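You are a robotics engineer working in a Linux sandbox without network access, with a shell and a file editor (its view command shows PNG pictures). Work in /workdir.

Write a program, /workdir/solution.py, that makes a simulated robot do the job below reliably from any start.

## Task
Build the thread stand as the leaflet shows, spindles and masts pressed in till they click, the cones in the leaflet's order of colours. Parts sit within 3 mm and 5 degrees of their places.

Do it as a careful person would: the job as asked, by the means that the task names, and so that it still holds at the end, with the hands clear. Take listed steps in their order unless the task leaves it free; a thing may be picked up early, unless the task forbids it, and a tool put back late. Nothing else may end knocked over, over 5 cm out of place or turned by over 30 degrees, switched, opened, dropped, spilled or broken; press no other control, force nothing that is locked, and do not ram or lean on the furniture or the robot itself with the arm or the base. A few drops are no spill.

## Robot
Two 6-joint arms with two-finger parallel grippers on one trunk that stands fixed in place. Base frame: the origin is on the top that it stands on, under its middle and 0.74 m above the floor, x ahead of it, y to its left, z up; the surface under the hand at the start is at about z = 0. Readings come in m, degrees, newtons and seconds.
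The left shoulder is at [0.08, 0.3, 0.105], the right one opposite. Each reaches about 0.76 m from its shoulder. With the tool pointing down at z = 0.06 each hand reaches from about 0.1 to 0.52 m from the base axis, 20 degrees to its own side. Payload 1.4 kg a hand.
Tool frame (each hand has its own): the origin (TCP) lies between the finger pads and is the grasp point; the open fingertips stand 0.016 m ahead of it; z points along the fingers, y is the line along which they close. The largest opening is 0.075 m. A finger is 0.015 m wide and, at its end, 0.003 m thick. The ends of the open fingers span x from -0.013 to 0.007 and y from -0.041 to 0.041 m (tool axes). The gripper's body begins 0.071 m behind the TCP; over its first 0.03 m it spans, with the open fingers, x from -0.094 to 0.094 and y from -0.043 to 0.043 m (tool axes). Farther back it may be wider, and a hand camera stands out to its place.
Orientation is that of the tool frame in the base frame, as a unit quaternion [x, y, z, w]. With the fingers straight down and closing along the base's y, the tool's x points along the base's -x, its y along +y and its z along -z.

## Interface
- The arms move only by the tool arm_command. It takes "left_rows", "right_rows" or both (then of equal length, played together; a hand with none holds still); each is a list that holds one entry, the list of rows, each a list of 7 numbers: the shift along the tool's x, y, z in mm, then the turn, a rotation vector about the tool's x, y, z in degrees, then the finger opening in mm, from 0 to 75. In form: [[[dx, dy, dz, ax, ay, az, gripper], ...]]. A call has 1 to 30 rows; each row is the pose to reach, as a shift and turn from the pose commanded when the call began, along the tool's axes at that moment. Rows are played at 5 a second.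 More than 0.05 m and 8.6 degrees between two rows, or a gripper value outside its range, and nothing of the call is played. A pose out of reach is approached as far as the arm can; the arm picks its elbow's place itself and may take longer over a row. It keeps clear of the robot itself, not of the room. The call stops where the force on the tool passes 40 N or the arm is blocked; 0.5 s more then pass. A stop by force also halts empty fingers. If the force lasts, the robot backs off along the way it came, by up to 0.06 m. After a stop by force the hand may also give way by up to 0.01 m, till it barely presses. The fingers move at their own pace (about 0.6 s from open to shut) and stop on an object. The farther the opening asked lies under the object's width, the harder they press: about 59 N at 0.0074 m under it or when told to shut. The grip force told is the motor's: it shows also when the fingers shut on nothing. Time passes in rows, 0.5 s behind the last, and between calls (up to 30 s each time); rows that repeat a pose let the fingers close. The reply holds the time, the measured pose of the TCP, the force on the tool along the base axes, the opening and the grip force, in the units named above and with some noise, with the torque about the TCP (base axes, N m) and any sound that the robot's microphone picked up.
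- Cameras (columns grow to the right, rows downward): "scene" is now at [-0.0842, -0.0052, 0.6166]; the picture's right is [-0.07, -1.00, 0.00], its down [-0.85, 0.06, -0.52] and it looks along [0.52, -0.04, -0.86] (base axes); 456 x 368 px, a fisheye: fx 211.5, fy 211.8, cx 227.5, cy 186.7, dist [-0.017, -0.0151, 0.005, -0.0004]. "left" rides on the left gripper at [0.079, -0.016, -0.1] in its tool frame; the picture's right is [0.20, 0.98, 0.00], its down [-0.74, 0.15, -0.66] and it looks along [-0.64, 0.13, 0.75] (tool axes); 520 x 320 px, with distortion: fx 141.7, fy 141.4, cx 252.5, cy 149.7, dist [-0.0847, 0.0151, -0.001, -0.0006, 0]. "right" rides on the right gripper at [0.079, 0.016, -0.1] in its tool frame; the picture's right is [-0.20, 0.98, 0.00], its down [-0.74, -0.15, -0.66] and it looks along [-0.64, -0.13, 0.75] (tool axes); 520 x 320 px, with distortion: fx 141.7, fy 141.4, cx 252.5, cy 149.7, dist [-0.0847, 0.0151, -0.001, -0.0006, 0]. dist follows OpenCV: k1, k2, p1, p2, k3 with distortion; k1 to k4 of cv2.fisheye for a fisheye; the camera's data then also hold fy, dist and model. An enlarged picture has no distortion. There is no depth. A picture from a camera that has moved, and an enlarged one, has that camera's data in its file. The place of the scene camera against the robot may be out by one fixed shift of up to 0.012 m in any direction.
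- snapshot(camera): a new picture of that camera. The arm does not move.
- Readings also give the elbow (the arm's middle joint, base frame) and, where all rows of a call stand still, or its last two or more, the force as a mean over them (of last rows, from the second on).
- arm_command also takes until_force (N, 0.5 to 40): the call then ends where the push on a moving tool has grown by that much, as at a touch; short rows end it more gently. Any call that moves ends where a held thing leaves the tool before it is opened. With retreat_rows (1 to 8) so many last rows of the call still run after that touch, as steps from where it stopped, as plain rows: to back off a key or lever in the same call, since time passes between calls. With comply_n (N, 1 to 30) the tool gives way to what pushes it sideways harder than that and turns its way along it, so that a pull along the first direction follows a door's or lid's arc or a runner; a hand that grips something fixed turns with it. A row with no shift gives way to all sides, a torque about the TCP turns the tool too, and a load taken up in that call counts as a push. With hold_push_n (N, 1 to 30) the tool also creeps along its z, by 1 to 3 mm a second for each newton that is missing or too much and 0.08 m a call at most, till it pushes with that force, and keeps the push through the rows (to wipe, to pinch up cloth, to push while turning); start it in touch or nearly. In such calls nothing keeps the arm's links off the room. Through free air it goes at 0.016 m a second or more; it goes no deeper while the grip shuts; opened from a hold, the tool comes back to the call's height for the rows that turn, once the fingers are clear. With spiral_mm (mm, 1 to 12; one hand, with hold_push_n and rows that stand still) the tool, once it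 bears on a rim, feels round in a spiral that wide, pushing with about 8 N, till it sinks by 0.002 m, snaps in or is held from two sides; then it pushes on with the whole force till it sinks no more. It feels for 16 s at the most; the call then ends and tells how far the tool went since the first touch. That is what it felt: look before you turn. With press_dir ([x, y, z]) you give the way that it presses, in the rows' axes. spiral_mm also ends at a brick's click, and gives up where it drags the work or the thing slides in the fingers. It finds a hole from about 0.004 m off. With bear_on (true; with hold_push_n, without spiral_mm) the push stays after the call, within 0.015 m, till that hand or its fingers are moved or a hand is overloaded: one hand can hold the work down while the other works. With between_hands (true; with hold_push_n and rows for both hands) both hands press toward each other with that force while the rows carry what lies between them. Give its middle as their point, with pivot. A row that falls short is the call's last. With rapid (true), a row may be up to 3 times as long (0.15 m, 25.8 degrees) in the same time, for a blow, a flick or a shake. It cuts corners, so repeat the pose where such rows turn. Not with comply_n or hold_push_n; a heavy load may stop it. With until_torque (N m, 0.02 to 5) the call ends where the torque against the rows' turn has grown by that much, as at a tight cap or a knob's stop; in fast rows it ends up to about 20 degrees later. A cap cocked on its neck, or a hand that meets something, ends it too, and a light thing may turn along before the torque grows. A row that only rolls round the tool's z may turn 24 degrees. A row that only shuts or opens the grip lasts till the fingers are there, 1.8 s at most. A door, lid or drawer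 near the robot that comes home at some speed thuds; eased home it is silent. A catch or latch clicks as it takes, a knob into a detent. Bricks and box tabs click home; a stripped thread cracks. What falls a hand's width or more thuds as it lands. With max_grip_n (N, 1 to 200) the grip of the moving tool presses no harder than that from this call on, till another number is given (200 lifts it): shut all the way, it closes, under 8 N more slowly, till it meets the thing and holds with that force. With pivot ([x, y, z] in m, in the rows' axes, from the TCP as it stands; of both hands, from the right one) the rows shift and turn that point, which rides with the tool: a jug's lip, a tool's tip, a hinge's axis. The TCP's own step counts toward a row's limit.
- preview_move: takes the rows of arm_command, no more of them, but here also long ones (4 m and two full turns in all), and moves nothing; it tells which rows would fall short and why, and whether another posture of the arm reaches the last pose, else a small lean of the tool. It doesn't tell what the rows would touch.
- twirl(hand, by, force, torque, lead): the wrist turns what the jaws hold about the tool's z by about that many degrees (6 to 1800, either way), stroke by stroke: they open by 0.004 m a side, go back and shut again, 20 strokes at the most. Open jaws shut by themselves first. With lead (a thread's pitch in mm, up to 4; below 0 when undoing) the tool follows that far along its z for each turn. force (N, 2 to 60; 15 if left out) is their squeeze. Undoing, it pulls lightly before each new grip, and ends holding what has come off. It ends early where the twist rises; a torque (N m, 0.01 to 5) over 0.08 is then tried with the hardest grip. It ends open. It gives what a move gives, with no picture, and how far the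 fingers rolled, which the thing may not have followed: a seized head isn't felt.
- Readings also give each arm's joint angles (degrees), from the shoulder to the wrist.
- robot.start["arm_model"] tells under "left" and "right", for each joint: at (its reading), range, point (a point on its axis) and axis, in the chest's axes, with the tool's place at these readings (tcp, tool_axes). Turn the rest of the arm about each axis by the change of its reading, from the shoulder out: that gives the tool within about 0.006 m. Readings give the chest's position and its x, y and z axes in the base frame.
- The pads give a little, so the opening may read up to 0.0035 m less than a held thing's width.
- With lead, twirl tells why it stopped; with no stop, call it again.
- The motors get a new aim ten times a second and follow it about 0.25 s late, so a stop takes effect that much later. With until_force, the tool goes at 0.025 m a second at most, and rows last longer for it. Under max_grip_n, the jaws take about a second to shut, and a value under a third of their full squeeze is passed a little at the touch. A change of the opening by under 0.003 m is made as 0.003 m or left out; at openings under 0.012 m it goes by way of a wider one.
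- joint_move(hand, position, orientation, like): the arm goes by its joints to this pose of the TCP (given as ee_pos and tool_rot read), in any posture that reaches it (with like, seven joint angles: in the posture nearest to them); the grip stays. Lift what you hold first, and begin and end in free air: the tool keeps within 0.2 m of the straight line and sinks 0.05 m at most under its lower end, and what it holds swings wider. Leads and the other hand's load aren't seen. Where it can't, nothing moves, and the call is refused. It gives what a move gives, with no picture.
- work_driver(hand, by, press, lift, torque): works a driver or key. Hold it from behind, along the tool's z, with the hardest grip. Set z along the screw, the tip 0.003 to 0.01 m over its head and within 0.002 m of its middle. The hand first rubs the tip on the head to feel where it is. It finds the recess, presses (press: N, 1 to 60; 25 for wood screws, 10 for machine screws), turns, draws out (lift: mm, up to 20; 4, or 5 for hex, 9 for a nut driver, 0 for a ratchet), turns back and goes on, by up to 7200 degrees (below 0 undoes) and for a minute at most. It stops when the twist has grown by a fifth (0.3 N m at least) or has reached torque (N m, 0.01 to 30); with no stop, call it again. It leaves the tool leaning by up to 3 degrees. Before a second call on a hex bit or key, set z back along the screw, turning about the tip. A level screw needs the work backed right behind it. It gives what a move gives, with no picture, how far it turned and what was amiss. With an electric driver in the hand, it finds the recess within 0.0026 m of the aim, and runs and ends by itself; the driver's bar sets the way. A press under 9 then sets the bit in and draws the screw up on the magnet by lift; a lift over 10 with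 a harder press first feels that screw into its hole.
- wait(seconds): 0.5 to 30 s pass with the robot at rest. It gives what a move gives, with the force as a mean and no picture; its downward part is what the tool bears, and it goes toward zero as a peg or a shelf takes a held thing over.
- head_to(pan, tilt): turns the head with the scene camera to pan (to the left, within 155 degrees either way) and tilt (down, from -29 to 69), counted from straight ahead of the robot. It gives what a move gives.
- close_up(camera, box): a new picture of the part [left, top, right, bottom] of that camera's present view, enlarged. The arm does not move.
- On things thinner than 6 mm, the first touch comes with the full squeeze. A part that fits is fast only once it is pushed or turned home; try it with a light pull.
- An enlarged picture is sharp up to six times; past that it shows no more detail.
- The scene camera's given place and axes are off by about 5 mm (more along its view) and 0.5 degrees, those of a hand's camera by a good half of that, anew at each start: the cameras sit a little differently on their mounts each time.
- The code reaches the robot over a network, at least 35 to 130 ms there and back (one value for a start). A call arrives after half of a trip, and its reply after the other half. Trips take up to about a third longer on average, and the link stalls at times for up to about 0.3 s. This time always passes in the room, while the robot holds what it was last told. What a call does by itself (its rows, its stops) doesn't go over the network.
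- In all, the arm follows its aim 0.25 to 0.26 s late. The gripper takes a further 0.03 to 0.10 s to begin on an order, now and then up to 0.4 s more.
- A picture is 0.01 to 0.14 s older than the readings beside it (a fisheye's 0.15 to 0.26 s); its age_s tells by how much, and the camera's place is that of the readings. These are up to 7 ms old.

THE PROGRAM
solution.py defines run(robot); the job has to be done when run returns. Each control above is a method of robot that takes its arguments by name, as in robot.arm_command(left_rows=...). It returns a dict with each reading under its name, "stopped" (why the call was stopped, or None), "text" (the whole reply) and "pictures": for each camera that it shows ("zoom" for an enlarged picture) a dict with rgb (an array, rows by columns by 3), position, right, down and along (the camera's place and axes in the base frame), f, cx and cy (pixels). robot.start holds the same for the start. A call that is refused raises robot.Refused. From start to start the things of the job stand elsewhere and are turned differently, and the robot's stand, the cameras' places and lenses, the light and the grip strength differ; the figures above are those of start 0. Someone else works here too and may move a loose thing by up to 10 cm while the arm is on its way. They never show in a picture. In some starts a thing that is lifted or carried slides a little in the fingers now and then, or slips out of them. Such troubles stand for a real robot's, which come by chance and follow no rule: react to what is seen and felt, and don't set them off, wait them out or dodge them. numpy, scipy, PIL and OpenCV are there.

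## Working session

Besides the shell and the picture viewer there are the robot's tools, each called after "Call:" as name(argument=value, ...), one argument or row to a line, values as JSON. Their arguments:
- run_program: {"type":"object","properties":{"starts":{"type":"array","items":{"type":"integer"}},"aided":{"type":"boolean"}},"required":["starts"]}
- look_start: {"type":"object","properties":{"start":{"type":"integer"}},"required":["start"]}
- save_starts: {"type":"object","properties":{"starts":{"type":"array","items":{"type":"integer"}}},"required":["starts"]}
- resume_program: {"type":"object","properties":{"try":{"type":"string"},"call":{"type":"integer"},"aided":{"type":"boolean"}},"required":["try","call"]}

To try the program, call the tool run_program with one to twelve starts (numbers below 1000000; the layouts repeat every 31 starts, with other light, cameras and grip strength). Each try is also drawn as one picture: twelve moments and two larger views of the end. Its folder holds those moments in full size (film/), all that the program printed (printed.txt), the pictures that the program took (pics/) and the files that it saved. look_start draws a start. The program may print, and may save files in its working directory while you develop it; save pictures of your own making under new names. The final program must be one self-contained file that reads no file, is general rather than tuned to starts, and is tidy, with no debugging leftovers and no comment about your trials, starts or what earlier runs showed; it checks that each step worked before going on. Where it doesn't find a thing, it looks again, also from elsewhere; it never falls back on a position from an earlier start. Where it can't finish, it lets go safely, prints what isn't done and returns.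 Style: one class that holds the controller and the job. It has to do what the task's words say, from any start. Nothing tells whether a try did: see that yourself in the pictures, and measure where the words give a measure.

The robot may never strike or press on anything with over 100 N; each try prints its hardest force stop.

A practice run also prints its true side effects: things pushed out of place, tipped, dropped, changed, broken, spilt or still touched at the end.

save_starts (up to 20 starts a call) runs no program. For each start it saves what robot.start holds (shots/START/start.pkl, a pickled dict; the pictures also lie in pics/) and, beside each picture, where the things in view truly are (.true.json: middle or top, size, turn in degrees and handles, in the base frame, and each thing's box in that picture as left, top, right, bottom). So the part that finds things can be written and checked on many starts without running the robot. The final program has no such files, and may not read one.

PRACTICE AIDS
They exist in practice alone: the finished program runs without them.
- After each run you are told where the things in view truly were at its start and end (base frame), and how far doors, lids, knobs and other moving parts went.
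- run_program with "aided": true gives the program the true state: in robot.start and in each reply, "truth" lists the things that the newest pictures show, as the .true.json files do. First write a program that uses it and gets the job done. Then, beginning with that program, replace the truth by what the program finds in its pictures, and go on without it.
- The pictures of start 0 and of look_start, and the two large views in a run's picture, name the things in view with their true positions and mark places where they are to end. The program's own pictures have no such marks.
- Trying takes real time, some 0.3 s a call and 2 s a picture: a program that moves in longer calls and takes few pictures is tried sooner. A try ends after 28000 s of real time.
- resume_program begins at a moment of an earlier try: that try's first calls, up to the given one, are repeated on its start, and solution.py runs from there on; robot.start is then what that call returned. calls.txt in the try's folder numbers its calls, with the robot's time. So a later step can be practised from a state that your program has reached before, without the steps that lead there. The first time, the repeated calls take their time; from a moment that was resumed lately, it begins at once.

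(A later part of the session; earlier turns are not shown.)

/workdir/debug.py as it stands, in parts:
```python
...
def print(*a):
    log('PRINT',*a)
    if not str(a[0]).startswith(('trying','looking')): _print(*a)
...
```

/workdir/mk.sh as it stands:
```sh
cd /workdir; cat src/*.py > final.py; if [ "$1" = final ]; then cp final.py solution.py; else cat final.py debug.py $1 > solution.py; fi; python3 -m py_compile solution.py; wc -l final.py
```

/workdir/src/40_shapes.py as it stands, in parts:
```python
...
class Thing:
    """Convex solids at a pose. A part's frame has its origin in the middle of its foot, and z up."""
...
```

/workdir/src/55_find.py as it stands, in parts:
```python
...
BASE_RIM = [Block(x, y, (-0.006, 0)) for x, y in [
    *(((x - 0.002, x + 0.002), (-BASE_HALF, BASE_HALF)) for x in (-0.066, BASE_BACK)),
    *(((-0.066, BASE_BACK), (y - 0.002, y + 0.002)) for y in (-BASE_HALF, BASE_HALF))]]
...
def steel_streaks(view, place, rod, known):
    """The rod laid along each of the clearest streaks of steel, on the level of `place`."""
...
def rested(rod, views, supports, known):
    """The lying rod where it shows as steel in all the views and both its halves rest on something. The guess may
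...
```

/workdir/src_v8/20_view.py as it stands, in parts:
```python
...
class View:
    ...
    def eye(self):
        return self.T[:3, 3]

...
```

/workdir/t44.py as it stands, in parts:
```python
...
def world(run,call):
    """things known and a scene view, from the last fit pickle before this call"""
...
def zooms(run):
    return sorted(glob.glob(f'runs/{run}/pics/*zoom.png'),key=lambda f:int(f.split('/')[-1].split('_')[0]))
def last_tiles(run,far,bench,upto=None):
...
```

```bash
cd /workdir && sed -n 470,930p src/70_job.py
```

```text
        """Finds how the camera sits on the hand, by the fingertips against the wall."""
        for yaw in (10, -10, 25):
            yaw *= SIDE[arm.hand]
            self.travel(arm, pose(arm_foot(arm.hand) + turn(UP, yaw) @ [0.3, 0, 0.32], tool_axes(yaw, 78)))
            view = self.zoom(arm, apply(arm.tool, fingertips(arm.width)), 0.014)
            mount = mount_from_fingertips(View(view.data, arm.given_mount), arm.width)
            if mount is not None:
                arm.mount = mount
                return

    def find_base(self):
        for pan, tilt in ((-5, 55), (15, 55), (-25, 50)):
            self.call('head_to', pan=pan, tilt=tilt)
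            self.scene = View(self.robot.snapshot(camera='scene')['pictures']['scene'])
            for guess in base_guesses(self.scene):
                sighting = sight_base(self.zoom(None, apply(guess, BASE_CORNERS), 0.03), guess, 0.04)
                if sighting and sighting.marks >= 9:
                    self.base = level_frame(self.scene.T @ inverse(sighting.view.T) @ guess)
                    self.scene = self.scene.moved(self.base @ inverse(guess) @ sighting.view.T)
                    sighting = sight_base(self.zoom(None, apply(self.base, BASE_CORNERS), 0.015), self.base, 0.006)
                    self.scene = View(self.scene.data, sighting.view.T, white_of(sighting.view, self.base))
                    return
        raise Hitch('the base is not to be seen')

    def read_leaflet(self):
        leaflet = next(t for t in self.fixtures if t.kind == 'leaflet')
        for points in (apply(leaflet.T, LEAFLET_CONES.reshape(-1, 3)), leaflet.outline):
            order = colour_order(self.zoom(None, points, 0.02), leaflet.T)
            if order:
                return order
        raise Hitch('the colours on the leaflet could not be read')

    def calibrate_arm(self, arm):
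        """Shows the base to the hand's camera from several sides."""
        side = SIDE[arm.hand]
        for place, yaw, tilt in (([-0.08, 0.1, 0.2], 25, 25), ([0.0, 0.05, 0.24], 0, 35), ([0.0, -0.03, 0.2], 25, 40),
                                 ([0.05, 0.1, 0.2], -20, 25), ([0.0, 0.3, 0.22], -65, 15)):
            point = np.array(place) * [1, side, 1]
            self.hover(arm, point, heading(apply(self.bench, point) - arm_foot(arm.hand)) + yaw * side, tilt)
        self.park(arm)
        if arm.white is None:
            raise Hitch(f'the {arm.hand} camera does not see the base')

    def prepare(self):
        for arm in self.arms:
            self.rise(arm, 0.2)
            self.calibrate_mount(arm)
            self.park(arm)
        self.find_base()
        self.bench = self.base
        self.fixtures += [Thing('ground', np.eye(4), [Block((-0.3, 1), (-1, 1), (-0.2, 0))]),
                          Thing('ground', self.bench, [MAT]), Thing('rest', self.bench, BAR_REST),
                          Thing('leaflet', self.bench @ LEAFLET_PLACE, [LEAFLET])]
        self.fixtures += [Thing('leaflet', self.bench @ T, [block]) for T, block in NEIGHBOURS]
        self.slots = stand_slots(self.read_leaflet())
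        self.survey()
        for arm in self.arms:
            self.calibrate_arm(arm)
        self.seek(SQUEEZE)

    # ------------------------------------------------------------ choosing

    def lift_for(self, part):
        """The straight way by which a part comes free of what it stands in or on."""
        foot = apply(inverse(self.base), part.T[:3, 3])
        entries = [slot.entry + slot.T[2, 3] - foot[2] for slot in self.slots
                   if slot.kind == part.kind and np.linalg.norm(foot[:2] - slot.T[:2, 3]) < 0.01 and part.lean < 30]
        return max([0.04] + [entry + 0.018 for entry in entries]) * UP

    def way_to(self, targets, arm, grip, obstacles, bound=NEVER):
        """The cheapest way to bring a part in this grip to one of the targets: slots, each with its price."""
        best = None
        for slot, price in sorted(targets, key=lambda target: target[1]):
            if price >= bound or slot.entry and not grip.camera_below and slot.kind != 'bar':
                continue
            part = slot.part(self.base)
            eased = part.kind == 'holder' and not slot.entry and part.lean < 10
            way = best_way(arm, part, grip.eased() if eased else grip, (slot.entry + 0.018 if slot.entry else 0.04) * UP,
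                           obstacles, bound - price, self.scene.eye if slot.entry else None, slot.pressed)
            if way:
                bound = way.cost + price
                best = way._replace(cost=bound, slot=slot)
        return best

    def plan(self, part, targets, arms, bound=NEVER, but=None):
        """The cheapest plan to take the part to one of the targets."""
        best, obstacles, lift = None, self.obstacles(but or part), self.lift_for(part)
        beside = [Thing('ground', t.T, t.solids) if t.kind in ('base', 'rack') and part.lean > 45
                  and t.distance(part.centre) < 0.015 and t.box[1, 2] < part.centre[2] else t for t in obstacles]
        least = min([NEVER] + [price for _, price in targets])
        for grip, arm in product(grips(part.kind), arms):
            left = bound - grip.cost
            take = left > least and best_way(arm, part, grip, lift, beside, left - least)
            put = take and self.way_to(targets, arm, grip, obstacles, left - take.cost)
            if put:
                bound = grip.cost + take.cost + put.cost
                best = Plan(bound, arm, part, grip, take, put, targets)
        return best

    def free_places(self, part):
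        """Level places within easy reach that have the most room round them."""
        others = [t for t in self.obstacles(part) if t.kind != 'ground']
        places = grid(np.arange(-0.28, 0.16, 0.02), np.arange(-0.36, 0.52, 0.02), MAT_Z - BASE_Z).reshape(-1, 3)
        to_edge = abs(Block(*zip(MAT.low[:2], MAT.high[:2]), (-1, 1)).distance(places))
        places = apply(self.bench, places[to_edge > 0.03])
        reach = np.min([abs(np.linalg.norm((places - arm_foot(hand))[:, :2], axis=1) - 0.31) for hand in SIDE], axis=0)
        room = np.min([t.distance(places + 0.01 * UP) for t in others], axis=0)
        parked = [link for hand in SIDE for link in arm_links(hand, parked_joints(hand))]
        in_view = clearances(np.linspace(places, self.scene.eye, 24, axis=1), parked + HEAD_POST, 0.04)
        merit = np.minimum(room, 0.09) - 0.3 * np.maximum(reach - 0.04, 0) + 2 * in_view
        for _ in range(4):
            place = places[np.argmax(merit)]
            merit[np.linalg.norm(places - place, axis=1) < 0.11] = -1
            yield place

    def spots(self, part, lying):
        """Slots where the part may be set down for a while, lying or standing. A rod on its point will soon lie."""
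        poses, entry, turns = [], 0.0, resting_turns(part.kind, heading(self.bench[:3, 1]))
        if part.kind in RODS and not lying:
            poses, entry = [self.rack.T @ pose(at) for kind, at in RACK_SOCKETS if self.rack and kind == part.kind], 0.018
        elif part.kind == 'bar' and not lying:
            poses = [self.bench @ BAR_ON_REST]
        else:
            turns = turns if part.kind == 'bar' else turns[1:] if lying else turns[:1]
            for place, R in product(self.free_places(part), turns + [turn([1, 0, 0], 180)] * (part.kind in RODS)):
                height = self.floor(place) - ((part.corners - part.middle) @ R.T)[:, 2].min()
                poses.append(pose(np.r_[place[:2], height] - R @ part.middle, R))
        others = [t for t in self.obstacles(part) if t.kind not in ('ground', 'rest', 'rack' if entry else '')]
        return [Slot('a free place', part.kind, inverse(self.base) @ T, entry, part.colour) for T in poses
                if clearances(part.at(T).points()[None], others)[0] > 0.012]

    def detour(self, part, targets, bound):
        """A plan that first sets the part down where it is better to take."""
        best, aside = None, []
        for lying in (False, True):
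            onward, limit = targets + aside, bound - REGRIP
            for spot in self.spots(part, lying):
                then = self.plan(spot.part(self.base), onward, self.arms, limit, part)
                if then:
                    aside, limit = aside + [(spot, REGRIP + then.cost)], min(limit, then.cost + 3)
            best = self.plan(part, aside, self.arms, bound) or best
            bound = best.cost if best else bound
        return best

    def make_room(self, part):
        """A plan that takes away a loose thing that lies close beside the part."""
        for other in self.loose:
            if other.kind not in RODS and other is not part and other.distance(part.points(0.01)).min() < 0.03:
                targets = [(spot, REGRIP * lying) for lying in (False, True) for spot in self.spots(other, lying)
                           if spot.part(self.base).distance(part.points(0.01)).min() > 0.05]
                plan = self.plan(other, targets, self.arms, 20)
                if plan:
                    return plan

    def choose(self, slots):
        """The plan for the next part of this step. What lies on the base is in the way, and goes first."""
        parts = [t for t in self.loose if t.kind == slots[0].kind]
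        in_way = [t for t in parts if Thing('base', self.base).distance(t.points()).min() < 0.003 and t.centre[2] > BASE_Z]
        options = []
        for part in sorted(in_way or parts, key=lambda t: (t.lean < 45) == (t.kind == 'cone')):
            others = [t for t in self.loose if t is not part]
            targets = [(slot, 0.0) for slot in slots if slot.colour == part.colour
                       and all(t.distance(slot.part(self.base).points(0.01)).min() > 0.002 for t in others)][:1]
            plan = self.plan(part, targets, self.arms)
            if plan and plan.cost < 5:
                return plan
            options.append((plan.cost if plan else NEVER, part, targets, plan))
        for cost, part, targets, plan in sorted(options, key=lambda option: option[0]):
            plan = cost > 9 and self.detour(part, targets, cost) or plan
            plan = (not plan or plan.take.cost > 15) and self.make_room(part) or plan
            if plan:
                return plan
        raise Hitch(f'there is no way to take a {slots[0].kind}')

    # ------------------------------------------------------------ handling

    def approach(self, plan):
        """Brings the open hand near the part and looks at it. Gives the plan for the part as it lies now."""
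        arm = plan.arm
        for _ in range(4):
            arm.opening = arm.loose_opening = plan.take.opening
            with shunning(arm, plan.take.T):
                self.travel(arm, shifted(plan.take.T, plan.take.free))
            self.register(arm)
            before, part = plan.part, self.look_at(plan.part, arm)
            self.replace(before, part)
            if part is None:
                self.mirages.append(before)
                raise Hitch(f'a {before.kind} is not where it was')
            if gap(before.T, part.T)[0] < 0.006 and gap(before.T, part.T)[1] < 7:
                take = plan.take._replace(T=part.T @ inverse(before.T) @ plan.take.T)
                return plan._replace(part=part, take=take)
            plan = self.plan(part, plan.targets, [arm], plan.cost + 6)
            if plan is None:
                raise Hitch(f'a {part.kind} lies otherwise than thought')
        raise Hitch(f'a {part.kind} does not keep still')

    def take(self, plan):
        """Grips the part and lifts it. The fingertips touch the ground beside a lying rod."""
        arm, part, T = plan.arm, plan.part, plan.take.T
        for share in (0.75, 0.15):
            self.glide(arm, shifted(T, share * plan.take.free))
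            if gap(arm.tool, shifted(T, share * plan.take.free))[0] > 0.009:
                arm.halted = True
                raise Hitch(f'something is in the way to the {part.kind}')
        if part.kind in RODS and part.lean > 45:
            self.settle(arm, shifted(T, 0.15 * plan.take.free), np.zeros((1, 3)), 0.0015)
            self.glide(arm, shifted(T, -0.004 * UP), 0.004)
        else:
            self.glide(arm, T, 0.005)
            self.settle(arm, T, np.zeros((1, 3)), 0.0015)
        self.set_fingers(arm, 0.0, max_grip_n=SQUEEZE[part.kind])
        self.replace(part, None)
        arm.presses = 0
        if not 0.5 * plan.grip.width < arm.width < plan.grip.width + 0.005:
            raise Hitch(f'the fingers did not close on the {part.kind}')
        held, grip = inverse(arm.tool) @ part.T, inverse(part.T) @ T
        R = swing(held[:3, :3] @ grip[:3, 1], [0, 1, 0]) @ held[:3, :3]
        arm.held = part.at(pose(apply(held, grip[:3, 3]) * [1, 0, 1] - R @ grip[:3, 3], R))
        self.lift(arm, part, plan.take.carry)

    def in_rack(self, part):
        return bool(self.rack) and part.kind in RODS and self.rack.distance(part.T[:3, 3]) < -0.005

    def lift(self, arm, part, carry):
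        """Lifts the gripped part. A rod that leans in its hole is first set upright, or it would take the rack along."""
        start = arm.tool
        if self.in_rack(part):
            pivot = apply(part.T, 0.008 * UP)
            start = pose(pivot, swing(part.T[:3, 2], UP)) @ pose(-pivot) @ start
            self.glide(arm, start, 0.004)
        self.glide(arm, shifted(start, carry))
        if self.in_rack(part) and self.rack_hangs(part.T[:3, 3]):
            self.glide(arm, start)
            arm.held = None
            raise Hitch(f'the {part.kind} sticks in the rack')

    def rack_hangs(self, socket):
        """Whether the rack is seen lifted at this socket."""
        view, others = self.zoom(None, self.rack.points(), 0.04), self.things(self.rack)
        still = fit(self.rack, [view], resting_spread(self.rack, 0.003), others, 2)
        free = fit(self.rack.at(shifted(self.rack.T, 0.012 * UP)), [view], motions([0.004, 0.004, 0.01], [4, 5, 2]), others)
        return free.match > max(still.match + 0.08, 0.4) and apply(free.T @ inverse(self.rack.T), socket)[2] > socket[2] + 0.012

    def tool_for(self, arm, goal, near):
        """The tool's pose that puts the held part at `goal`, turned about its axis to lie nearest to `near`."""
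        spin = heading((inverse(goal) @ near @ arm.held.T)[:3, 0])
        if arm.held.kind == 'bar':
            spin = 180 * round(spin / 180)
        return goal @ pose([0, 0, 0], turn(UP, spin)) @ inverse(arm.held.T)

    def guiding_points(self, arm):
        return apply(arm.held.T, MAST_HOLES if arm.held.kind == 'bar' else np.zeros((1, 3)))

    def heights_over(self, arm, slot):
        return (apply(arm.tool, self.guiding_points(arm)) - (self.base @ slot.T)[:3, 3])[:, 2]

    def on_pins(self, slot, doubt):
        """The bar's place on the masts' pins as they stand; the masts may lean by about `doubt` degrees."""
        offsets = []
        for hole, mast in zip(apply(self.base, MAST_HOLES), [part for part in self.built() if part.kind == 'mast']):
            spread = motions(np.zeros(3), [0.3 + doubt, doubt, 0], about=hole, centre=mast.centre)
            now = fit(mast, [self.zoom(None, mast.points(), 0.012)], spread, self.things())
            offsets.append(apply(now.T - mast.T, [0, 0, mast.height]) * (now.match > LEAST_MATCH['mast']))
        yaw = (offsets[1] - offsets[0]) @ self.base[:3, 0] / np.ptp(MAST_HOLES[:, 1])
        return nudged(self.base @ slot.T, np.r_[np.mean(offsets, axis=0)[:2], 0, 0, 0, yaw])

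    def shoulder_turn(self, arm, q):
        """The turn of the shoulder alone that lowers the held part, at posture q, by a millimetre."""
        before, after = (apply(tool_pose(arm.hand, q + k * SHOULDER), self.guiding_points(arm)) for k in (0, 1))
        return SHOULDER * 0.001 / (before - after)[:, 2].mean()

    def dip(self, arm, millimetres):
        """Lowers the held part by the shoulder alone: joints that start together do not keep step."""
        before = joints_for(arm.hand, arm.command)
        after = bearing(arm, arm.q) + millimetres * self.shoulder_turn(arm, arm.q) + 1.6 * FRICTION
        self.play(arm, [tool_pose(arm.hand, before + t * SHOULDER * (after - before)) for t in (0.4, 0.7, 1)])

    def aim(self, arm, slot, way, goal):
        """Holds the part, by sight, where a dip will take it into the mouth of `goal`."""
        tolerance = 0.0015 if slot.kind == 'cone' else 0.0007 if slot.kind == 'bar' else 0.0005
        for attempt in range(5):
            self.register(arm)
            if not self.gauge(arm):
                raise Hitch(f'{slot.name} is not to be seen in the fingers')
            q = arm.joints_to(shifted(self.tool_for(arm, goal, way.T), (slot.entry + 0.002) * UP))
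            height = np.clip(1000 * (self.heights_over(arm, slot).mean() - slot.entry), 4.5, 7)
            T, points = arm.tool_at(q - (height - 2) * self.shoulder_turn(arm, q)), self.guiding_points(arm)
            misses = apply(T, points) - apply(arm.tool, points)
            if attempt and np.linalg.norm(misses[:, :2], axis=1).max() < 1.4 * tolerance and abs(misses[:, 2]).max() < 0.003:
                return
            if abs(misses).max() > 0.004:
                self.glide(arm, T)
            self.settle(arm, T, points, tolerance)

    def press(self, arm, slot, way):
        """Pushes a rod straight down, harder and harder, till it clicks."""
        seat, self.clicked = self.tool_for(arm, self.base @ slot.T, way.T), False
        arm.presses += 1
        try:
            for force in range(6, 34, 3):
                height = self.heights_over(arm, slot)[0]
                if self.clicked or height < -0.008 or force > 12 and height > slot.entry - 0.005:
                    break
                q = pushing(arm.hand, arm.joints_to(shifted(seat, height * UP)), arm.held.T[:3, 3], force)
                self.play(arm, [tool_pose(arm.hand, np.clip(q, JOINT_LOW + 0.5, JOINT_HIGH - 0.5))] * 2)
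            self.play(arm, [blend(arm.command, arm.read, t) for t in (0.4, 0.7, 0.9)])
        except Hitch:
            if not (self.clicked and arm.held):
                raise
        return self.clicked

    def insert(self, arm, way):
        """Puts the held part into or onto its place. After a miss it aims anew, and a little to the sides."""
        slot = way.slot
        along = unit((self.base @ slot.T)[:3, 3] * [1, 1, 0] - self.scene.eye * [1, 1, 0])
        across = cross(UP, along)
        for tries, offset in enumerate((0, 0, -along, along, across, -across, -2 * along, 2 * along)):
            if arm.presses > 2:
                arm.held = arm.held.turned([1, 0, 0], 180)
                arm.held.votes, arm.presses = 1.0, 0
                raise Hitch(f'{slot.name} does not click, so it may be upside down')
            self.track_base()
            goal = self.on_pins(slot, 0.1 + 0.1 * tries) if slot.kind == 'bar' else self.base @ slot.T
            goal = shifted(goal, 0.001 * offset)
            self.aim(arm, slot, way, goal)
            seat, self.clicked = self.tool_for(arm, goal, way.T), False
            self.dip(arm, 1000 * (self.heights_over(arm, slot).mean() - slot.entry) + 4.5)
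            self.glide(arm, shifted(seat, (slot.entry - 0.01) * UP), 0.004)
            depth = slot.entry - self.heights_over(arm, slot).max()
            if slot.pressed and depth > 0.0037 and (self.clicked or self.press(arm, slot, way)):
                return
            if not slot.pressed and depth > 0.0055:
                self.glide(arm, shifted(seat, 0.0005 * UP), 0.007)
                if self.heights_over(arm, slot).max() < 0.008:
                    return
            unsure = slot.pressed and (arm.presses > 0 or tries % 3 == 2)
            self.glide(arm, shifted(seat, (slot.entry + (0.025 if unsure else 0.008)) * UP), 0.007)
            if unsure:
                self.gauge(arm, unsure)
        raise Hitch(f'{slot.name} does not go in')

    def back_out(self, arm, slot):
        """Draws the held part straight off the place; one that does not come is to be let go where it is."""
        def depth():
            return slot.entry - self.heights_over(arm, slot).min() if arm.held else -np.inf

        for _ in range(3):
            with forgiving():
                if depth() > -0.004:
                    self.glide(arm, shifted(arm.tool, (depth() + 0.02) * UP), 0.007)
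        if depth() > 0:
            arm.held = None

    def set_down(self, arm, way):
        """Lowers the held part till it rests on the free place."""
        part = arm.held.at(way.T @ arm.held.T)
        self.glide(arm, shifted(way.T, (self.floor(part.centre) - part.box[0, 2] - 0.001) * UP), 0.006)

    def put(self, arm, targets, unsure=True):
        """Brings the held part to one of the targets, and lets it go there."""
        def find_way():
            return self.way_to(targets, arm, Grip(inverse(arm.held.T), arm.width + 0.0015), self.obstacles())

        for _ in range(3):
            way, before = find_way(), arm.held.T
            if way is None:
                raise Hitch(f'the {arm.held.kind} cannot be put down in this grip')
            with shunning(arm, way.T):
                self.travel(arm, shifted(way.T, way.carry))
            self.register(arm)
            self.gauge(arm, unsure)
            if gap(before, arm.held.T)[0] < 0.006 and gap(before, arm.held.T)[1] < 6:
                break
        try:
            with shunning(arm, way.T):
                (self.insert if way.slot.entry else self.set_down)(arm, way)
        except Hitch:
            self.back_out(arm, way.slot)
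            raise
        part, arm.held, way.slot.done = arm.held.at(arm.tool @ arm.held.T), None, True
        self.set_fingers(arm, way.opening)
        self.glide(arm, shifted(arm.tool, way.free))
        if part.kind in RODS and abs(part.lean - 90) < 45:
            self.park(arm)
            part.view = self.zoom(None, part.points(), 0.06)
            self.loose.append(part)

    def carry_out(self, plan):
        """Takes a part and puts it in its place; if that fails with the part in the hand, it is set down."""
        arm = plan.arm
        with forgiving():
            arm.failures += 1
            if arm.failures % 3 == 0:
                arm.forget()
                self.calibrate_arm(arm)
            plan = self.approach(plan)
            with shunning(arm, plan.take.T):
                self.take(plan)
            self.put(arm, plan.targets, not self.in_rack(plan.part))
            arm.failures = 0
        for aside in (False, True, True):
            with forgiving():
                if arm.held:
                    self.rise(arm, 0.04)
                    self.put(arm, [(spot, REGRIP * lying) for lying in (False, True) for spot in self.spots(arm.held, lying)]
                             if aside else plan.targets)
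        self.stand_clear(arm)

    def stand_clear(self, arm):
        """Opens the hand, lifts it off whatever it is at, and takes the arm out of the way."""
        for _ in range(3):
            with forgiving():
                part, arm.held = arm.held and arm.held.at(arm.tool @ arm.held.T), None
                if part:
                    self.glide(arm, shifted(arm.tool, (self.floor(part.centre) - part.box[0, 2]) * UP))
                if arm.opening == 0 or arm.halted:
                    self.set_fingers(arm, arm.loose_opening)
                    self.rise(arm, 0.08)
                return self.park(arm)

    # ------------------------------------------------------------ the whole

    def build(self):
        stuck = 0
        for _ in range(ROUNDS):
            self.track_base(far=True)
            self.survey()
            if not self.inspect():
                continue
            slots = self.step()
            if not slots or stuck > 2:
                return
            try:
                self.seek([slots[0].kind])
                plan = self.choose(slots)
            except Hitch as hitch:
                print(f'looking again: {hitch}')
                self.loose, self.mirages, stuck = [t for t in self.loose if t.kind != slots[0].kind], [], stuck + 1
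                for arm in self.arms:
                    self.stand_clear(arm)
                continue
            self.carry_out(plan)

    def run(self):
        try:
            self.prepare()
            self.build()
        except Hitch as hitch:
            print(f'giving up: {hitch}')
        for arm in self.arms:
            self.stand_clear(arm)
        waiting = [slot.name for slot in self.slots if not slot.done]
        print('not done: ' + ', '.join(waiting or ['the stand']) if waiting or not self.slots else 'the stand is built')


def run(robot):
    Job(robot).run()
```

```bash
cd /workdir && cat debug.py | head -150; cat t44.py | head -60; cat t62.py | head -40
```

```text
# ======== practice only
import os,time,pickle,traceback
np.set_printoptions(precision=1,suppress=True,linewidth=220)
LOG=open('log.txt','w'); os.makedirs('dbg',exist_ok=True); NC=[0]; NP=[0]; JOB=[None]; CTX=['']; DYN=[]
def log(*a): LOG.write('%4d '%NC[0]+' '.join(' '.join(str(x).split()) if isinstance(x,np.ndarray) else str(x) for x in a)+'\n'); LOG.flush()
_print=print
def print(*a):
    log('PRINT',*a)
    if not str(a[0]).startswith(('trying','looking')): _print(*a)
ArmState.force=np.zeros(3)
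class Rob:
    def __init__(s,r): s.r=r; s.start=r.start; s.Refused=r.Refused; s.truth=None
    def __getattr__(s,n):
        f=getattr(s.r,n)
        def g(**k):
            NC[0]+=1
            if NC[0]==CAP: raise RuntimeError('call cap')
            r=f(**k)
            if 'truth' in r: s.truth=r['truth']
            if 'left_force' in r:
                for a in JOB[0].arms: a.force=np.array(r[a.hand+'_force'])
            if n not in('close_up','snapshot'):
                ex=[l for l in r['text'].split('\n') if l and not l.startswith(('left_','right_','chest','head ','clock','right joints','left joints','stops so far'))]
                if ex or r['stopped']: log('   TEXT',str(ex)[:200],'w',r['left_gripper_width'],r['right_gripper_width'])
            return r
        return g
def _draw(view,thing,im,col):
    for s in thing.solids:
        p=apply(inverse(view.T)@thing.T,s.corners)
        if p[:,2].min()<0.01: continue
        uv=view.project(apply(thing.T,s.corners))
        cv2.polylines(im,[np.round(cv2.convexHull(uv.astype(np.float32))*16).astype(np.int32)],True,col,1,cv2.LINE_AA,4)
def pack(v): return ({k:x for k,x in v.data.items() if k!='rgb'},cv2.imencode('.jpg',v.rgb,[1,98])[1],v.T,v.white,[(c.T,[s.corners for s in c.solids]) for c in v.cover])
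def packt(L): return [(o.kind,o.colour,o.T) for o in L]
_fit=fit
def fit(thing,views,spread,others=(),levels=3):
    f=_fit(thing,views,spread,others,levels)
    if CTX[0]=='inspect' and levels==2: log('   insp',thing.kind,'d',(f.centre-thing.centre)*1000,'lean %.1f match %.2f seen %.2f'%(f.lean,f.match,f.seen))
    if levels==3 and views:
        ims=[]
        for v in views:
            im=v.rgb.copy(); _draw(v,f,im,(255,0,255)); c=np.zeros((456,im.shape[1],3),np.uint8); c[:im.shape[0]]=im; ims.append(c)
        NP[0]+=1; name='dbg/%04d_%03d_%s'%(NC[0],NP[0],thing.kind)
        cv2.imwrite(name+'.jpg',np.hstack(ims)[...,::-1])
        if KEEP: pickle.dump((packt([thing,f]),spread,packt(others),[pack(v) for v in views]),open(name+'.pkl','wb'))
        d=difference(f.T,thing.T); log('   fit',thing.kind,'d',d[:3]*1000,np.degrees(d[3:]),'m %.2f s %.2f'%(f.match,f.seen),'dr',f.drift*1000,'nv',len(views),'c',f.centre*1000,'lean %.1f'%f.lean,terr(f))
    return f
KEEP=True; CAP=1500
NAMES={'spindle':'spindle','mast':'mast','holder':'cone holder','cone':'machine cone','bar':'guide bar'}
def terr(f):
    T=JOB[0].robot.truth
    if not T or not hasattr(JOB[0],'to_true'): return ''
    c=apply(JOB[0].to_true,f.centre); L=[(np.linalg.norm(np.array(t['centre'])-c),t) for t in T if t['name']==NAMES.get(f.kind)]
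    if not L: return ''
    e,t=min(L,key=lambda x:x[0]); return 'TE %s %s'%(' '.join(str((c-t['centre'])*1000).split()),t['tilt']) if e<0.04 else 'TE none'
def wrapm(name,pre=None,post=None):
    f=getattr(Job,name)
    def g(s,*a,**k):
        if pre: pre(s,*a,**k)
        t=time.process_time()
        r=f(s,*a,**k)
        if post: post(s,r,time.process_time()-t,*a,**k)
        return r
    setattr(Job,name,g)
def hd(T): return 'p%s hd %.0f tilt %.0f'%(' '.join(str((T[:3,3]*1000).round()).split()),heading(T[:3,2]),angle_between(T[:3,2],-UP))
def true_base(T):
    b=[t for t in T or [] if t['name']=='stand base']
    return pose([*b[0]['centre'][:2],0.03],turn(UP,b[0]['yaw']+90))@pose([0.0087,0,0]) if b else None
def pbase(s,r,t):
    tb=true_base(s.robot.truth or s.robot.start.get('truth'))
    if tb is not None: s.to_true=tb@inverse(s.base)
    log('base',s.base[:3,3]*1000,heading(s.base[:3,0]))
wrapm('find_base',post=pbase)
wrapm('calibrate_mount',post=lambda s,r,t,a:log('mount',a.hand,(a.mount-a.given_mount)[:3,3]*1000))
wrapm('read_leaflet',post=lambda s,r,t:log('colours',r))
wrapm('search',post=lambda s,r,t,o,a,k,c,n:[log('found',f.kind,f.colour,f.centre*1000,'lean %.0f match %.2f seen %.2f'%(f.lean,f.match,f.seen),terr(f)) for f in r])
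wrapm('search_rods',pre=lambda s,a:B0.update(l=list(s.loose)),post=lambda s,r,t,a:[log('found',f.kind,f.centre*1000,'lean %.0f'%f.lean,terr(f),'%.0fs'%t) for f in s.loose if not any(f is o for o in B0['l'])])
wrapm('glimpses',post=lambda s,r,t,a:[log('glimpse',a and a.hand,f.kind,f.centre*1000,'lean %.0f match %.2f seen %.2f'%(f.lean,f.match,f.seen),terr(f),'%.0fs'%t) for f in r[:6]])
wrapm('rack_hangs',post=lambda s,r,t,a:log('  hangs',r))
_rested=rested
def rested(rod,views,*a):
    r=_rested(rod,views,*a)
    if len(views)>1: log('   rested',r.centre*1000,'lean %.0f m %.2f'%(r.lean,r.match),terr(r))
    return r
def pplan(r): return 'cost %.1f %s %s lean %.0f grip %.0f/%.0f | take %.1f %s open %.0f | put %.1f %s'%(r.cost,r.arm.hand,' '.join(str((r.part.centre*1000).round()).split()),r.part.lean,angle_between(r.grip.T[:3,2],-UP),r.grip.T[2,3]*1000,r.take.cost,hd(r.take.T),r.take.opening*1000,r.put.cost,hd(r.put.T))
wrapm('choose',post=lambda s,r,t,sl:log('=== ',r.part.kind,r.part.colour,'->',r.put.slot.name,'%.0fs'%t,pplan(r)))
wrapm('regain_step',post=lambda s,r,t,a:log('  resync',a.hand,a.in_step))
wrapm('hover',pre=lambda s,a,*x:log('  hover',a.hand,x))
B0={}
wrapm('track_base',pre=lambda s,**k:B0.update(b=s.base),post=lambda s,r,t,**k:log('  track FAILED') if s.base is B0['b'] else log('  track',difference(s.base,B0['b'])[[0,1,5]]*1000) if abs(difference(s.base,B0['b'])).max()>0.0015 else None)
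wrapm('register',pre=lambda s,a:B0.update(t=a.tool),post=lambda s,r,t,a:log('  reg',r,(a.tool-B0['t'])[:3,3]*1000,'%.0f'%getattr(a,'surprise',0)))
wrapm('settle',pre=lambda s,*a:B0.update(n=NC[0]),post=lambda s,r,t,a,T,P,tol:log('  settle',NC[0]-B0['n'],((apply(T,P)-apply(a.tool,P))*1000).ravel()))
def pglide(s,r,t,a,T,*x):
    P=s.guiding_points(a) if a.held else np.zeros((1,3)); log('  glide',T[:3,3]*1000,'err',((apply(a.tool,P)-apply(T,P))*1000).ravel(),'F',a.force,'w %.1f'%(a.width*1000))
wrapm('glide',post=pglide)
wrapm('travel',post=lambda s,r,t,a,T:log('  travel',a.hand,hd(T),'err',(a.tool-T)[:3,3]*1000,'%.1fs'%t))
wrapm('set_fingers',post=lambda s,r,t,a,o,**k:log('  fingers %.1f'%(a.width*1000)))
def pdip(s,r,t,a,*x):
    log('  dip',AIMED[0],'->',offs(s,a))
def offs(s,a):
    sl,way=AIMED[1:]; P=s.guiding_points(a); return ((apply(a.tool,P)-apply(shifted(s.tool_for(a,s.base@sl.T,way.T),sl.entry*UP),P))*1000).ravel()
AIMED=[0,0,0]
def paim(s,r,t,a,sl,way,*x): AIMED[1:]=sl,way; AIMED[0]=offs(s,a)
wrapm('dip',post=pdip); wrapm('aim',post=paim)
wrapm('on_pins',post=lambda s,r,t,sl,d:log('  pins',(apply(r,MAST_HOLES)-apply(s.base@sl.T,MAST_HOLES))[:,:2].ravel()*1000))
wrapm('aim',pre=lambda s,a,sl,*x:log('  AIM',sl.name))
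def ppress(s,r,t,a,*x,**k):
    import sys
    fr=sys._getframe(); names=[]
    while fr: names.append(fr.f_code.co_name); fr=fr.f_back
    DYN.append((NC[0],a.hand,joints_for(a.hand,a.command),a.q.copy(),a.sense.copy(),a.held and (a.held.kind,a.held.centre),[n for n in names if n in('settle','glide','travel','press','insert','aim','take','put','set_fingers')],a.in_step,a.force))
    if isinstance(CTX[0],Slot) and a.held: sl=CTX[0]; log('   press',(apply(a.tool,s.guiding_points(a))[0]-(s.base@sl.T)[:3,3])*1000,'F',a.force,'w %.1f'%(a.width*1000))
wrapm('play',post=ppress)
wrapm('press',pre=lambda s,a,sl,*x:CTX.__setitem__(0,sl),post=lambda *a:CTX.__setitem__(0,''))
wrapm('stand_clear',pre=lambda s,a:CTX.__setitem__(0,''))
wrapm('inspect',pre=lambda s:CTX.__setitem__(0,'inspect'),post=lambda *a:CTX.__setitem__(0,''))
def report(job):
    r=job.robot.snapshot(camera='scene'); tb=true_base(r.get('truth'))
    if tb is not None:
        log('END',' | '.join('%s %s %s'%(t['name'].split()[-1],' '.join(str((apply(inverse(tb),t['centre'])*1000).round()).split()),t['tilt']) for t in r['truth'] if t['name'] in NAMES.values()))
    pickle.dump(DYN,open('dyn.pkl','wb'))
def run(robot):
    job=JOB[0]=Job(Rob(robot))
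    try: job.run()
    except Exception: log(traceback.format_exc()); _print('CRASH',traceback.format_exc()[-150:])
    report(job)
ROUNDS=30
from dev import *
import re,time
def world(run,call):
    """things known and a scene view, from the last fit pickle before this call"""
    fs=[f for f in sorted(glob.glob(f'runs/{run}/dbg/*.pkl')) if int(f.split('/')[-1][:4])<=call]
    for p in fs[::-1]:
        th,spread,others,views=pickle.load(open(p,'rb'))
        if len(others)>8: break
    things=[Thing(k,T,colour=c) for k,c,T in others if k in SHAPES]; far=unpack(views[-1])
    bench=[t for t in things if t.kind=='base'][0].T
    fix=HEAD_POST+[arm_links(hand, np.array([98.0, 12.0, 55.0, 80.0, 0.0, 0.0]))[0] for hand in SIDE]+[Thing('ground', np.eye(4), [Block((-0.3, 1), (-1, 1), (-0.2, 0))]),
          Thing('ground', bench, [MAT]), Thing('rest', bench, BAR_REST),Thing('leaflet', bench @ LEAFLET_PLACE, [LEAFLET])]+[Thing('leaflet', bench @ T, [block]) for T, block in NEIGHBOURS]
    return things,fix,bench,far
def zooms(run):
    return sorted(glob.glob(f'runs/{run}/pics/*zoom.png'),key=lambda f:int(f.split('/')[-1].split('_')[0]))
def last_tiles(run,far,bench,upto=None):
    out={}
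    for f in zooms(run)[:upto][::-1]:
        d=json.load(open(f[:-4]+'.json'))
        if np.linalg.norm(np.array(d['position'])-far.data['position'])>0.002: continue
        v=View(load(f).data,far.T,far.white)
        c=v.at_height([v.w/2,v.h/2],0.012); P=apply(bench,TILES); k=np.argmin(np.linalg.norm(P-c,axis=1))
        if np.linalg.norm(P[k]-c)<0.06 and 0.25<v.pixel_size(P[k])*v.w<0.5 and k not in out: out[k]=(v,P[k])
        if len(out)==len(TILES): break
    return out
if __name__=='__main__':
    D={}
    for s,call in ((66,650),(76,490),(72,1160),(81,600),(64,2300),(68,970)):
        run=f'018_start{s}'; things,fix,bench,far=world(run,call); T=last_tiles(run,far,bench); print(s,len(T),[t.kind[:3] for t in things])
        D[s]=(things,fix,bench,T)
    ims=[]
    for s,p in ((66,[0.344,-0.335,0.08]),(76,[0.38,-0.345,0.08]),(72,[0.413,-0.282,0.09])):
        T=D[s][3]; k=min(T,key=lambda k:np.linalg.norm(T[k][1]-p)); ims.append(T[k][0].rgb); print(T[k][0].rgb.shape,T[k][0].pixel_size(p))
    mont([i[...,::-1] for i in ims],'view/m.png',3,1.0)
from t44 import *
np.set_printoptions(precision=1)
for run,call,c in (('021_start130',1084,[0.309,0.177,0.012]),('021_start133',1620,[0.292,0.167,0.012])):
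    things,fix,bench,far=world(run,call); (g,f),sp,o,V=fitfile(run,call)[0]
    sup=things+fix; known=[t for t in sup if t.kind not in('ground','base','rack')]+[Thing('rim',bench,BASE_RIM)]
    for v in V:
        for s in steel_streaks(v,np.array(c)+[0.03,0.02,0],Thing('mast',np.eye(4)),known):
            r=rested(s,[v],sup,known); print(run,s.centre*1000,'->',r.centre*1000,'lean %.0f m %.2f'%(r.lean,r.match))
```

```bash
cd /workdir && cat t51.py; cat psim.py | head -60; ls runs | tail -5
```

```text
from psim import *
s=int(sys.argv[1]); kind=sys.argv[2]; rng=np.random.default_rng(int(sys.argv[3]))
for n in range(int(sys.argv[4])):
    def prep(job):
        rods=[t for t in job.loose if t.kind==kind]
        if kind=='mast': job.slots[15].done=True
        else:
            for x in job.slots[:4]: x.done=True
        job.loose=[t for t in job.loose if t.kind!=kind and (t.kind!='cone' or kind=='spindle') and (t.kind not in('spindle','holder') or kind=='spindle')]
        r=rods[-1]
        for _ in range(999):
            c=r.centre+np.r_[rng.normal(size=2)*0.07,0]; c[2]=job.floor(c)+r.corners[:,0].max()
            R=turn(UP,rng.uniform(0,360))@turn([0,1,0],90); p=r.at(pose(c-R@r.middle,R))
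            if min(t.distance(p.points(0.005)).min() for t in job.obstacles())>-0.0005: break
        print('--',(c*1000).round(),'hd %.0f'%heading(R[:,2])); job.loose.append(p)
    sim(s,[kind],-1,prep)
"""planning only, on true layouts: python3 psim.py starts [kinds]"""
from dev import *
import time
exec(compile(open('/workdir/src/70_job.py').read(),'70_job','exec'))
np.set_printoptions(precision=0,suppress=True,linewidth=200)
class R0:
    Refused=Exception
def layout(s):
    r=R0(); r.start=pickle.load(open(f'shots/{s}/start.pkl','rb')); job=Job(r)
    L={}
    for f in sorted(glob.glob(f'shots/{s}/pics/*.true.json'),key=lambda f:'scene' not in f):
        d=json.load(open(f)); d=d if isinstance(d,list) else d.get('things',d)
        for t in d: L[(t['name'],tuple(t.get('centre',[0])))]=t
    L=list(L.values()); b=[t for t in L if t['name']=='stand base'][0]
    job.base=job.bench=pose([*b['centre'][:2],0.03],turn(UP,b['yaw']+90))@pose([0.0087,0,0])
    job.scene=View(r.start['pictures']['scene'])
    job.fixtures += [Thing('ground', np.eye(4), [Block((-0.3, 1), (-1, 1), (-0.2, 0))]),Thing('ground', job.bench, [MAT]), Thing('rest', job.bench, BAR_REST),Thing('leaflet', job.bench @ LEAFLET_PLACE, [LEAFLET])]
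    job.fixtures += [Thing('leaflet', job.bench @ T, [block]) for T, block in NEIGHBOURS]
    job.slots=stand_slots(THREADS); job.rack=Thing('rack',job.bench@pose([0.003,-0.25,-0.024]))
    job.loose=[Thing(k,job.rack.T@pose(p)) for k,p in RACK_SOCKETS]; n=0
    for t in L:
        kind={'cone holder':'holder','machine cone':'cone','guide bar':'bar'}.get(t['name'])
        if not kind: continue
        R=np.eye(3); c=np.array(t['centre'])
        if kind=='bar': R=turn(UP,t['yaw']+90)@turn([0,1,0],90 if t['tilt']>45 else 0); c[2]=max(c[2],0.012) if c[2]>0.008 else c[2]
        elif t['tilt']>45:
            want=180 if c[1]<0.2 else 90; h=min((t['yaw']+90,t['yaw']-90),key=lambda a:abs(wrap(a-want))); R=turn(UP,h)@turn([0,1,0],t['tilt'])
        p=Thing(kind,np.eye(4),colour=THREADS[n] if kind=='cone' else None); n+=kind=='cone'
        job.loose.append(p.at(pose(c-R@p.middle,R)))
    return job
def hd(T): return 'p%s hd %.0f tilt %.0f'%(' '.join(str((T[:3,3]*1000).round()).split()),heading(T[:3,2]),angle_between(T[:3,2],-UP))
def pplan(r): return 'cost %.1f %s %s lean %.0f grip %.0f/%.0f | take %.1f %s o%.0f | put %.1f %s'%(r.cost,r.arm.hand,' '.join(str((r.part.centre*1000).round()).split()),r.part.lean,angle_between(r.grip.T[:3,2],-UP),r.grip.T[2,3]*1000,r.take.cost,hd(r.take.T),r.take.opening*1000,r.put.cost,hd(r.put.T))
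def sim(s,kinds,least=0,prep=None):
    job=layout(s)
    if prep: prep(job)
    for _ in range(40):
        waiting=[x for x in job.slots if not x.done]
        if not waiting: break
        kind=waiting[0].kind; W=[x for x in waiting if x.kind==kind]
        if kind not in kinds:
            for x in W: x.done=True
            job.loose=[t for t in job.loose if t.kind!=kind]; continue
        t=time.process_time()
        try: r=job.choose(W)
        except Hitch as e:
            print(s,'FAIL',e,'%.0fs'%(time.process_time()-t),flush=True)
            for x in W: x.done=True
            job.loose=[t for t in job.loose if t.kind!=kind]; continue
        sl=r.put.slot; there=r.part.at(r.put.T@inverse(r.grip.T))
        if r.cost>least or sl not in job.slots: print(s,r.part.kind,r.part.colour,'->',sl.name,'(lean %.0f)'%there.lean if sl not in job.slots else '','%.0fs'%(time.process_time()-t),pplan(r),flush=True)
        job.replace(r.part,None if sl in job.slots else sl.part(job.base) if there.lean<45 else there); sl.done=True
if __name__=='__main__':
    for s in sys.argv[1].split(','): sim(int(s),sys.argv[2].split(','),float(sys.argv[3]) if len(sys.argv)>3 else 0)
def why(job,hand,T,opening,but=None):
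    q=joints_for(hand,T); _,b,_=arm_chain(hand,q); P=apply(T,hand_points(hand,opening)); bones=np.vstack([np.linspace(b[2],b[3],6),b[4]])
    o=sorted((min(t.distance(P).min(),t.distance(bones).min()-0.045)+ALLOWANCE.get(t.kind,0),t.kind,apply(inverse(T),P[t.distance(P).argmin()])*1000) for t in job.obstacles(but))[:2]
    d=link(b[1],b[2],0.068).distance(P); arm=[a for a in job.arms if a.hand==hand][0]
    print(hand,hd(T),'q',q,'posture %.1f'%posture_costs(arm,T),'own %.0f'%(d.min()*1000-6),apply(inverse(T),P[d.argmin()])*1000,[(round(x*1000),k,p.round().tolist()) for x,k,p in o])
021_start133
021_start135
021_start136
021_start139
021_start143
```

```bash
cd /workdir && export OMP_NUM_THREADS=1 && cat > t63.py <<'E'
from t44 import *
np.set_printoptions(precision=1)
for run,call,c in (('021_start130',1084,[0.309,0.177,0.012]),('021_start133',1620,[0.292,0.167,0.012])):
    things,fix,bench,far=world(run,call)
    sup=things+fix; known=[t for t in sup if t.kind not in('ground','base','rack')]+[Thing('rim',bench,BASE_RIM)]
    Z=zooms(run); 
    upto=len([f for f in Z if int(f.split('/')[-1].split('_')[0])<=call])
    T=last_tiles(run,far,bench,upto); print(run,len(T),upto,len(Z))
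    for k,(v,p) in T.items():
        if np.linalg.norm(p-c)>0.2: continue
        for s in steel_streaks(v,p,Thing('mast',np.eye(4)),known):
            r=rested(s,[v],sup,known)
            if r.match>0.25: print(run,k,s.centre*1000,'->',r.centre*1000,'lean %.0f m %.2f'%(r.lean,r.match))
E
(timeout 500 python3 t63.py 2>&1 | tail -30) & (timeout 500 python3 t51.py 3 mast 1 3 2>&1 | tail -20); wait
```

```text
021_start130 15 498 1058
021_start130 8 [308.3 171.5  12. ] -> [309.2 171.5  11.5] lean 90 m 0.82
021_start130 8 [360.9 173.9  12. ] -> [355.2 172.   11.5] lean 90 m 0.53
021_start130 8 [246.8 179.6  12. ] -> [246.4 172.7  11.5] lean 90 m 0.43
021_start130 3 [235.3 171.8  12. ] -> [236.6 171.5  11.5] lean 90 m 0.31
021_start130 3 [286.3 171.8  12. ] -> [286.5 172.2  11.5] lean 90 m 0.34
021_start133 15 870 1200
-- [ 516. -348.   41.] hd -166
3 mast steel -> a free place (lean 90) 9s cost 16.8 right [ 516. -348. 41.] lean 90 grip 55/124 | take 0.5 p[ 477. -358. 55.] hd 14 tilt 35 o35 | put 13.2 p[266. 160. 25.] hd -0 tilt 35
3 mast steel -> mast 2  0s cost 8.2 right [307. 160. 12.] lean 90 grip 55/91 | take 3.1 p[299. 160. 28.] hd -0 tilt 35 o35 | put 2.0 p[ 356. -267. 105.] hd 50 tilt 55
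-- [ 444. -361.   41.] hd 109
3 mast steel -> mast 2  1s cost 8.3 right [ 444. -361. 41.] lean 90 grip 60/89 | take 3.0 p[ 442. -356. 58.] hd -71 tilt 30 o35 | put 2.2 p[ 356. -267. 103.] hd 50 tilt 60
-- [ 441. -368.   41.] hd -90
3 mast steel -> mast 2  6s cost 9.7 right [ 441. -368. 41.] lean 90 grip 65/87 | take 3.8 p[ 439. -371. 57.] hd 74 tilt 26 o26 | put 2.6 p[ 354. -265. 101.] hd 40 tilt 65
```

```bash
cd /workdir && cp -r src src_v9 && sh mk.sh x_drop.py
```

```text
2364 final.py
```

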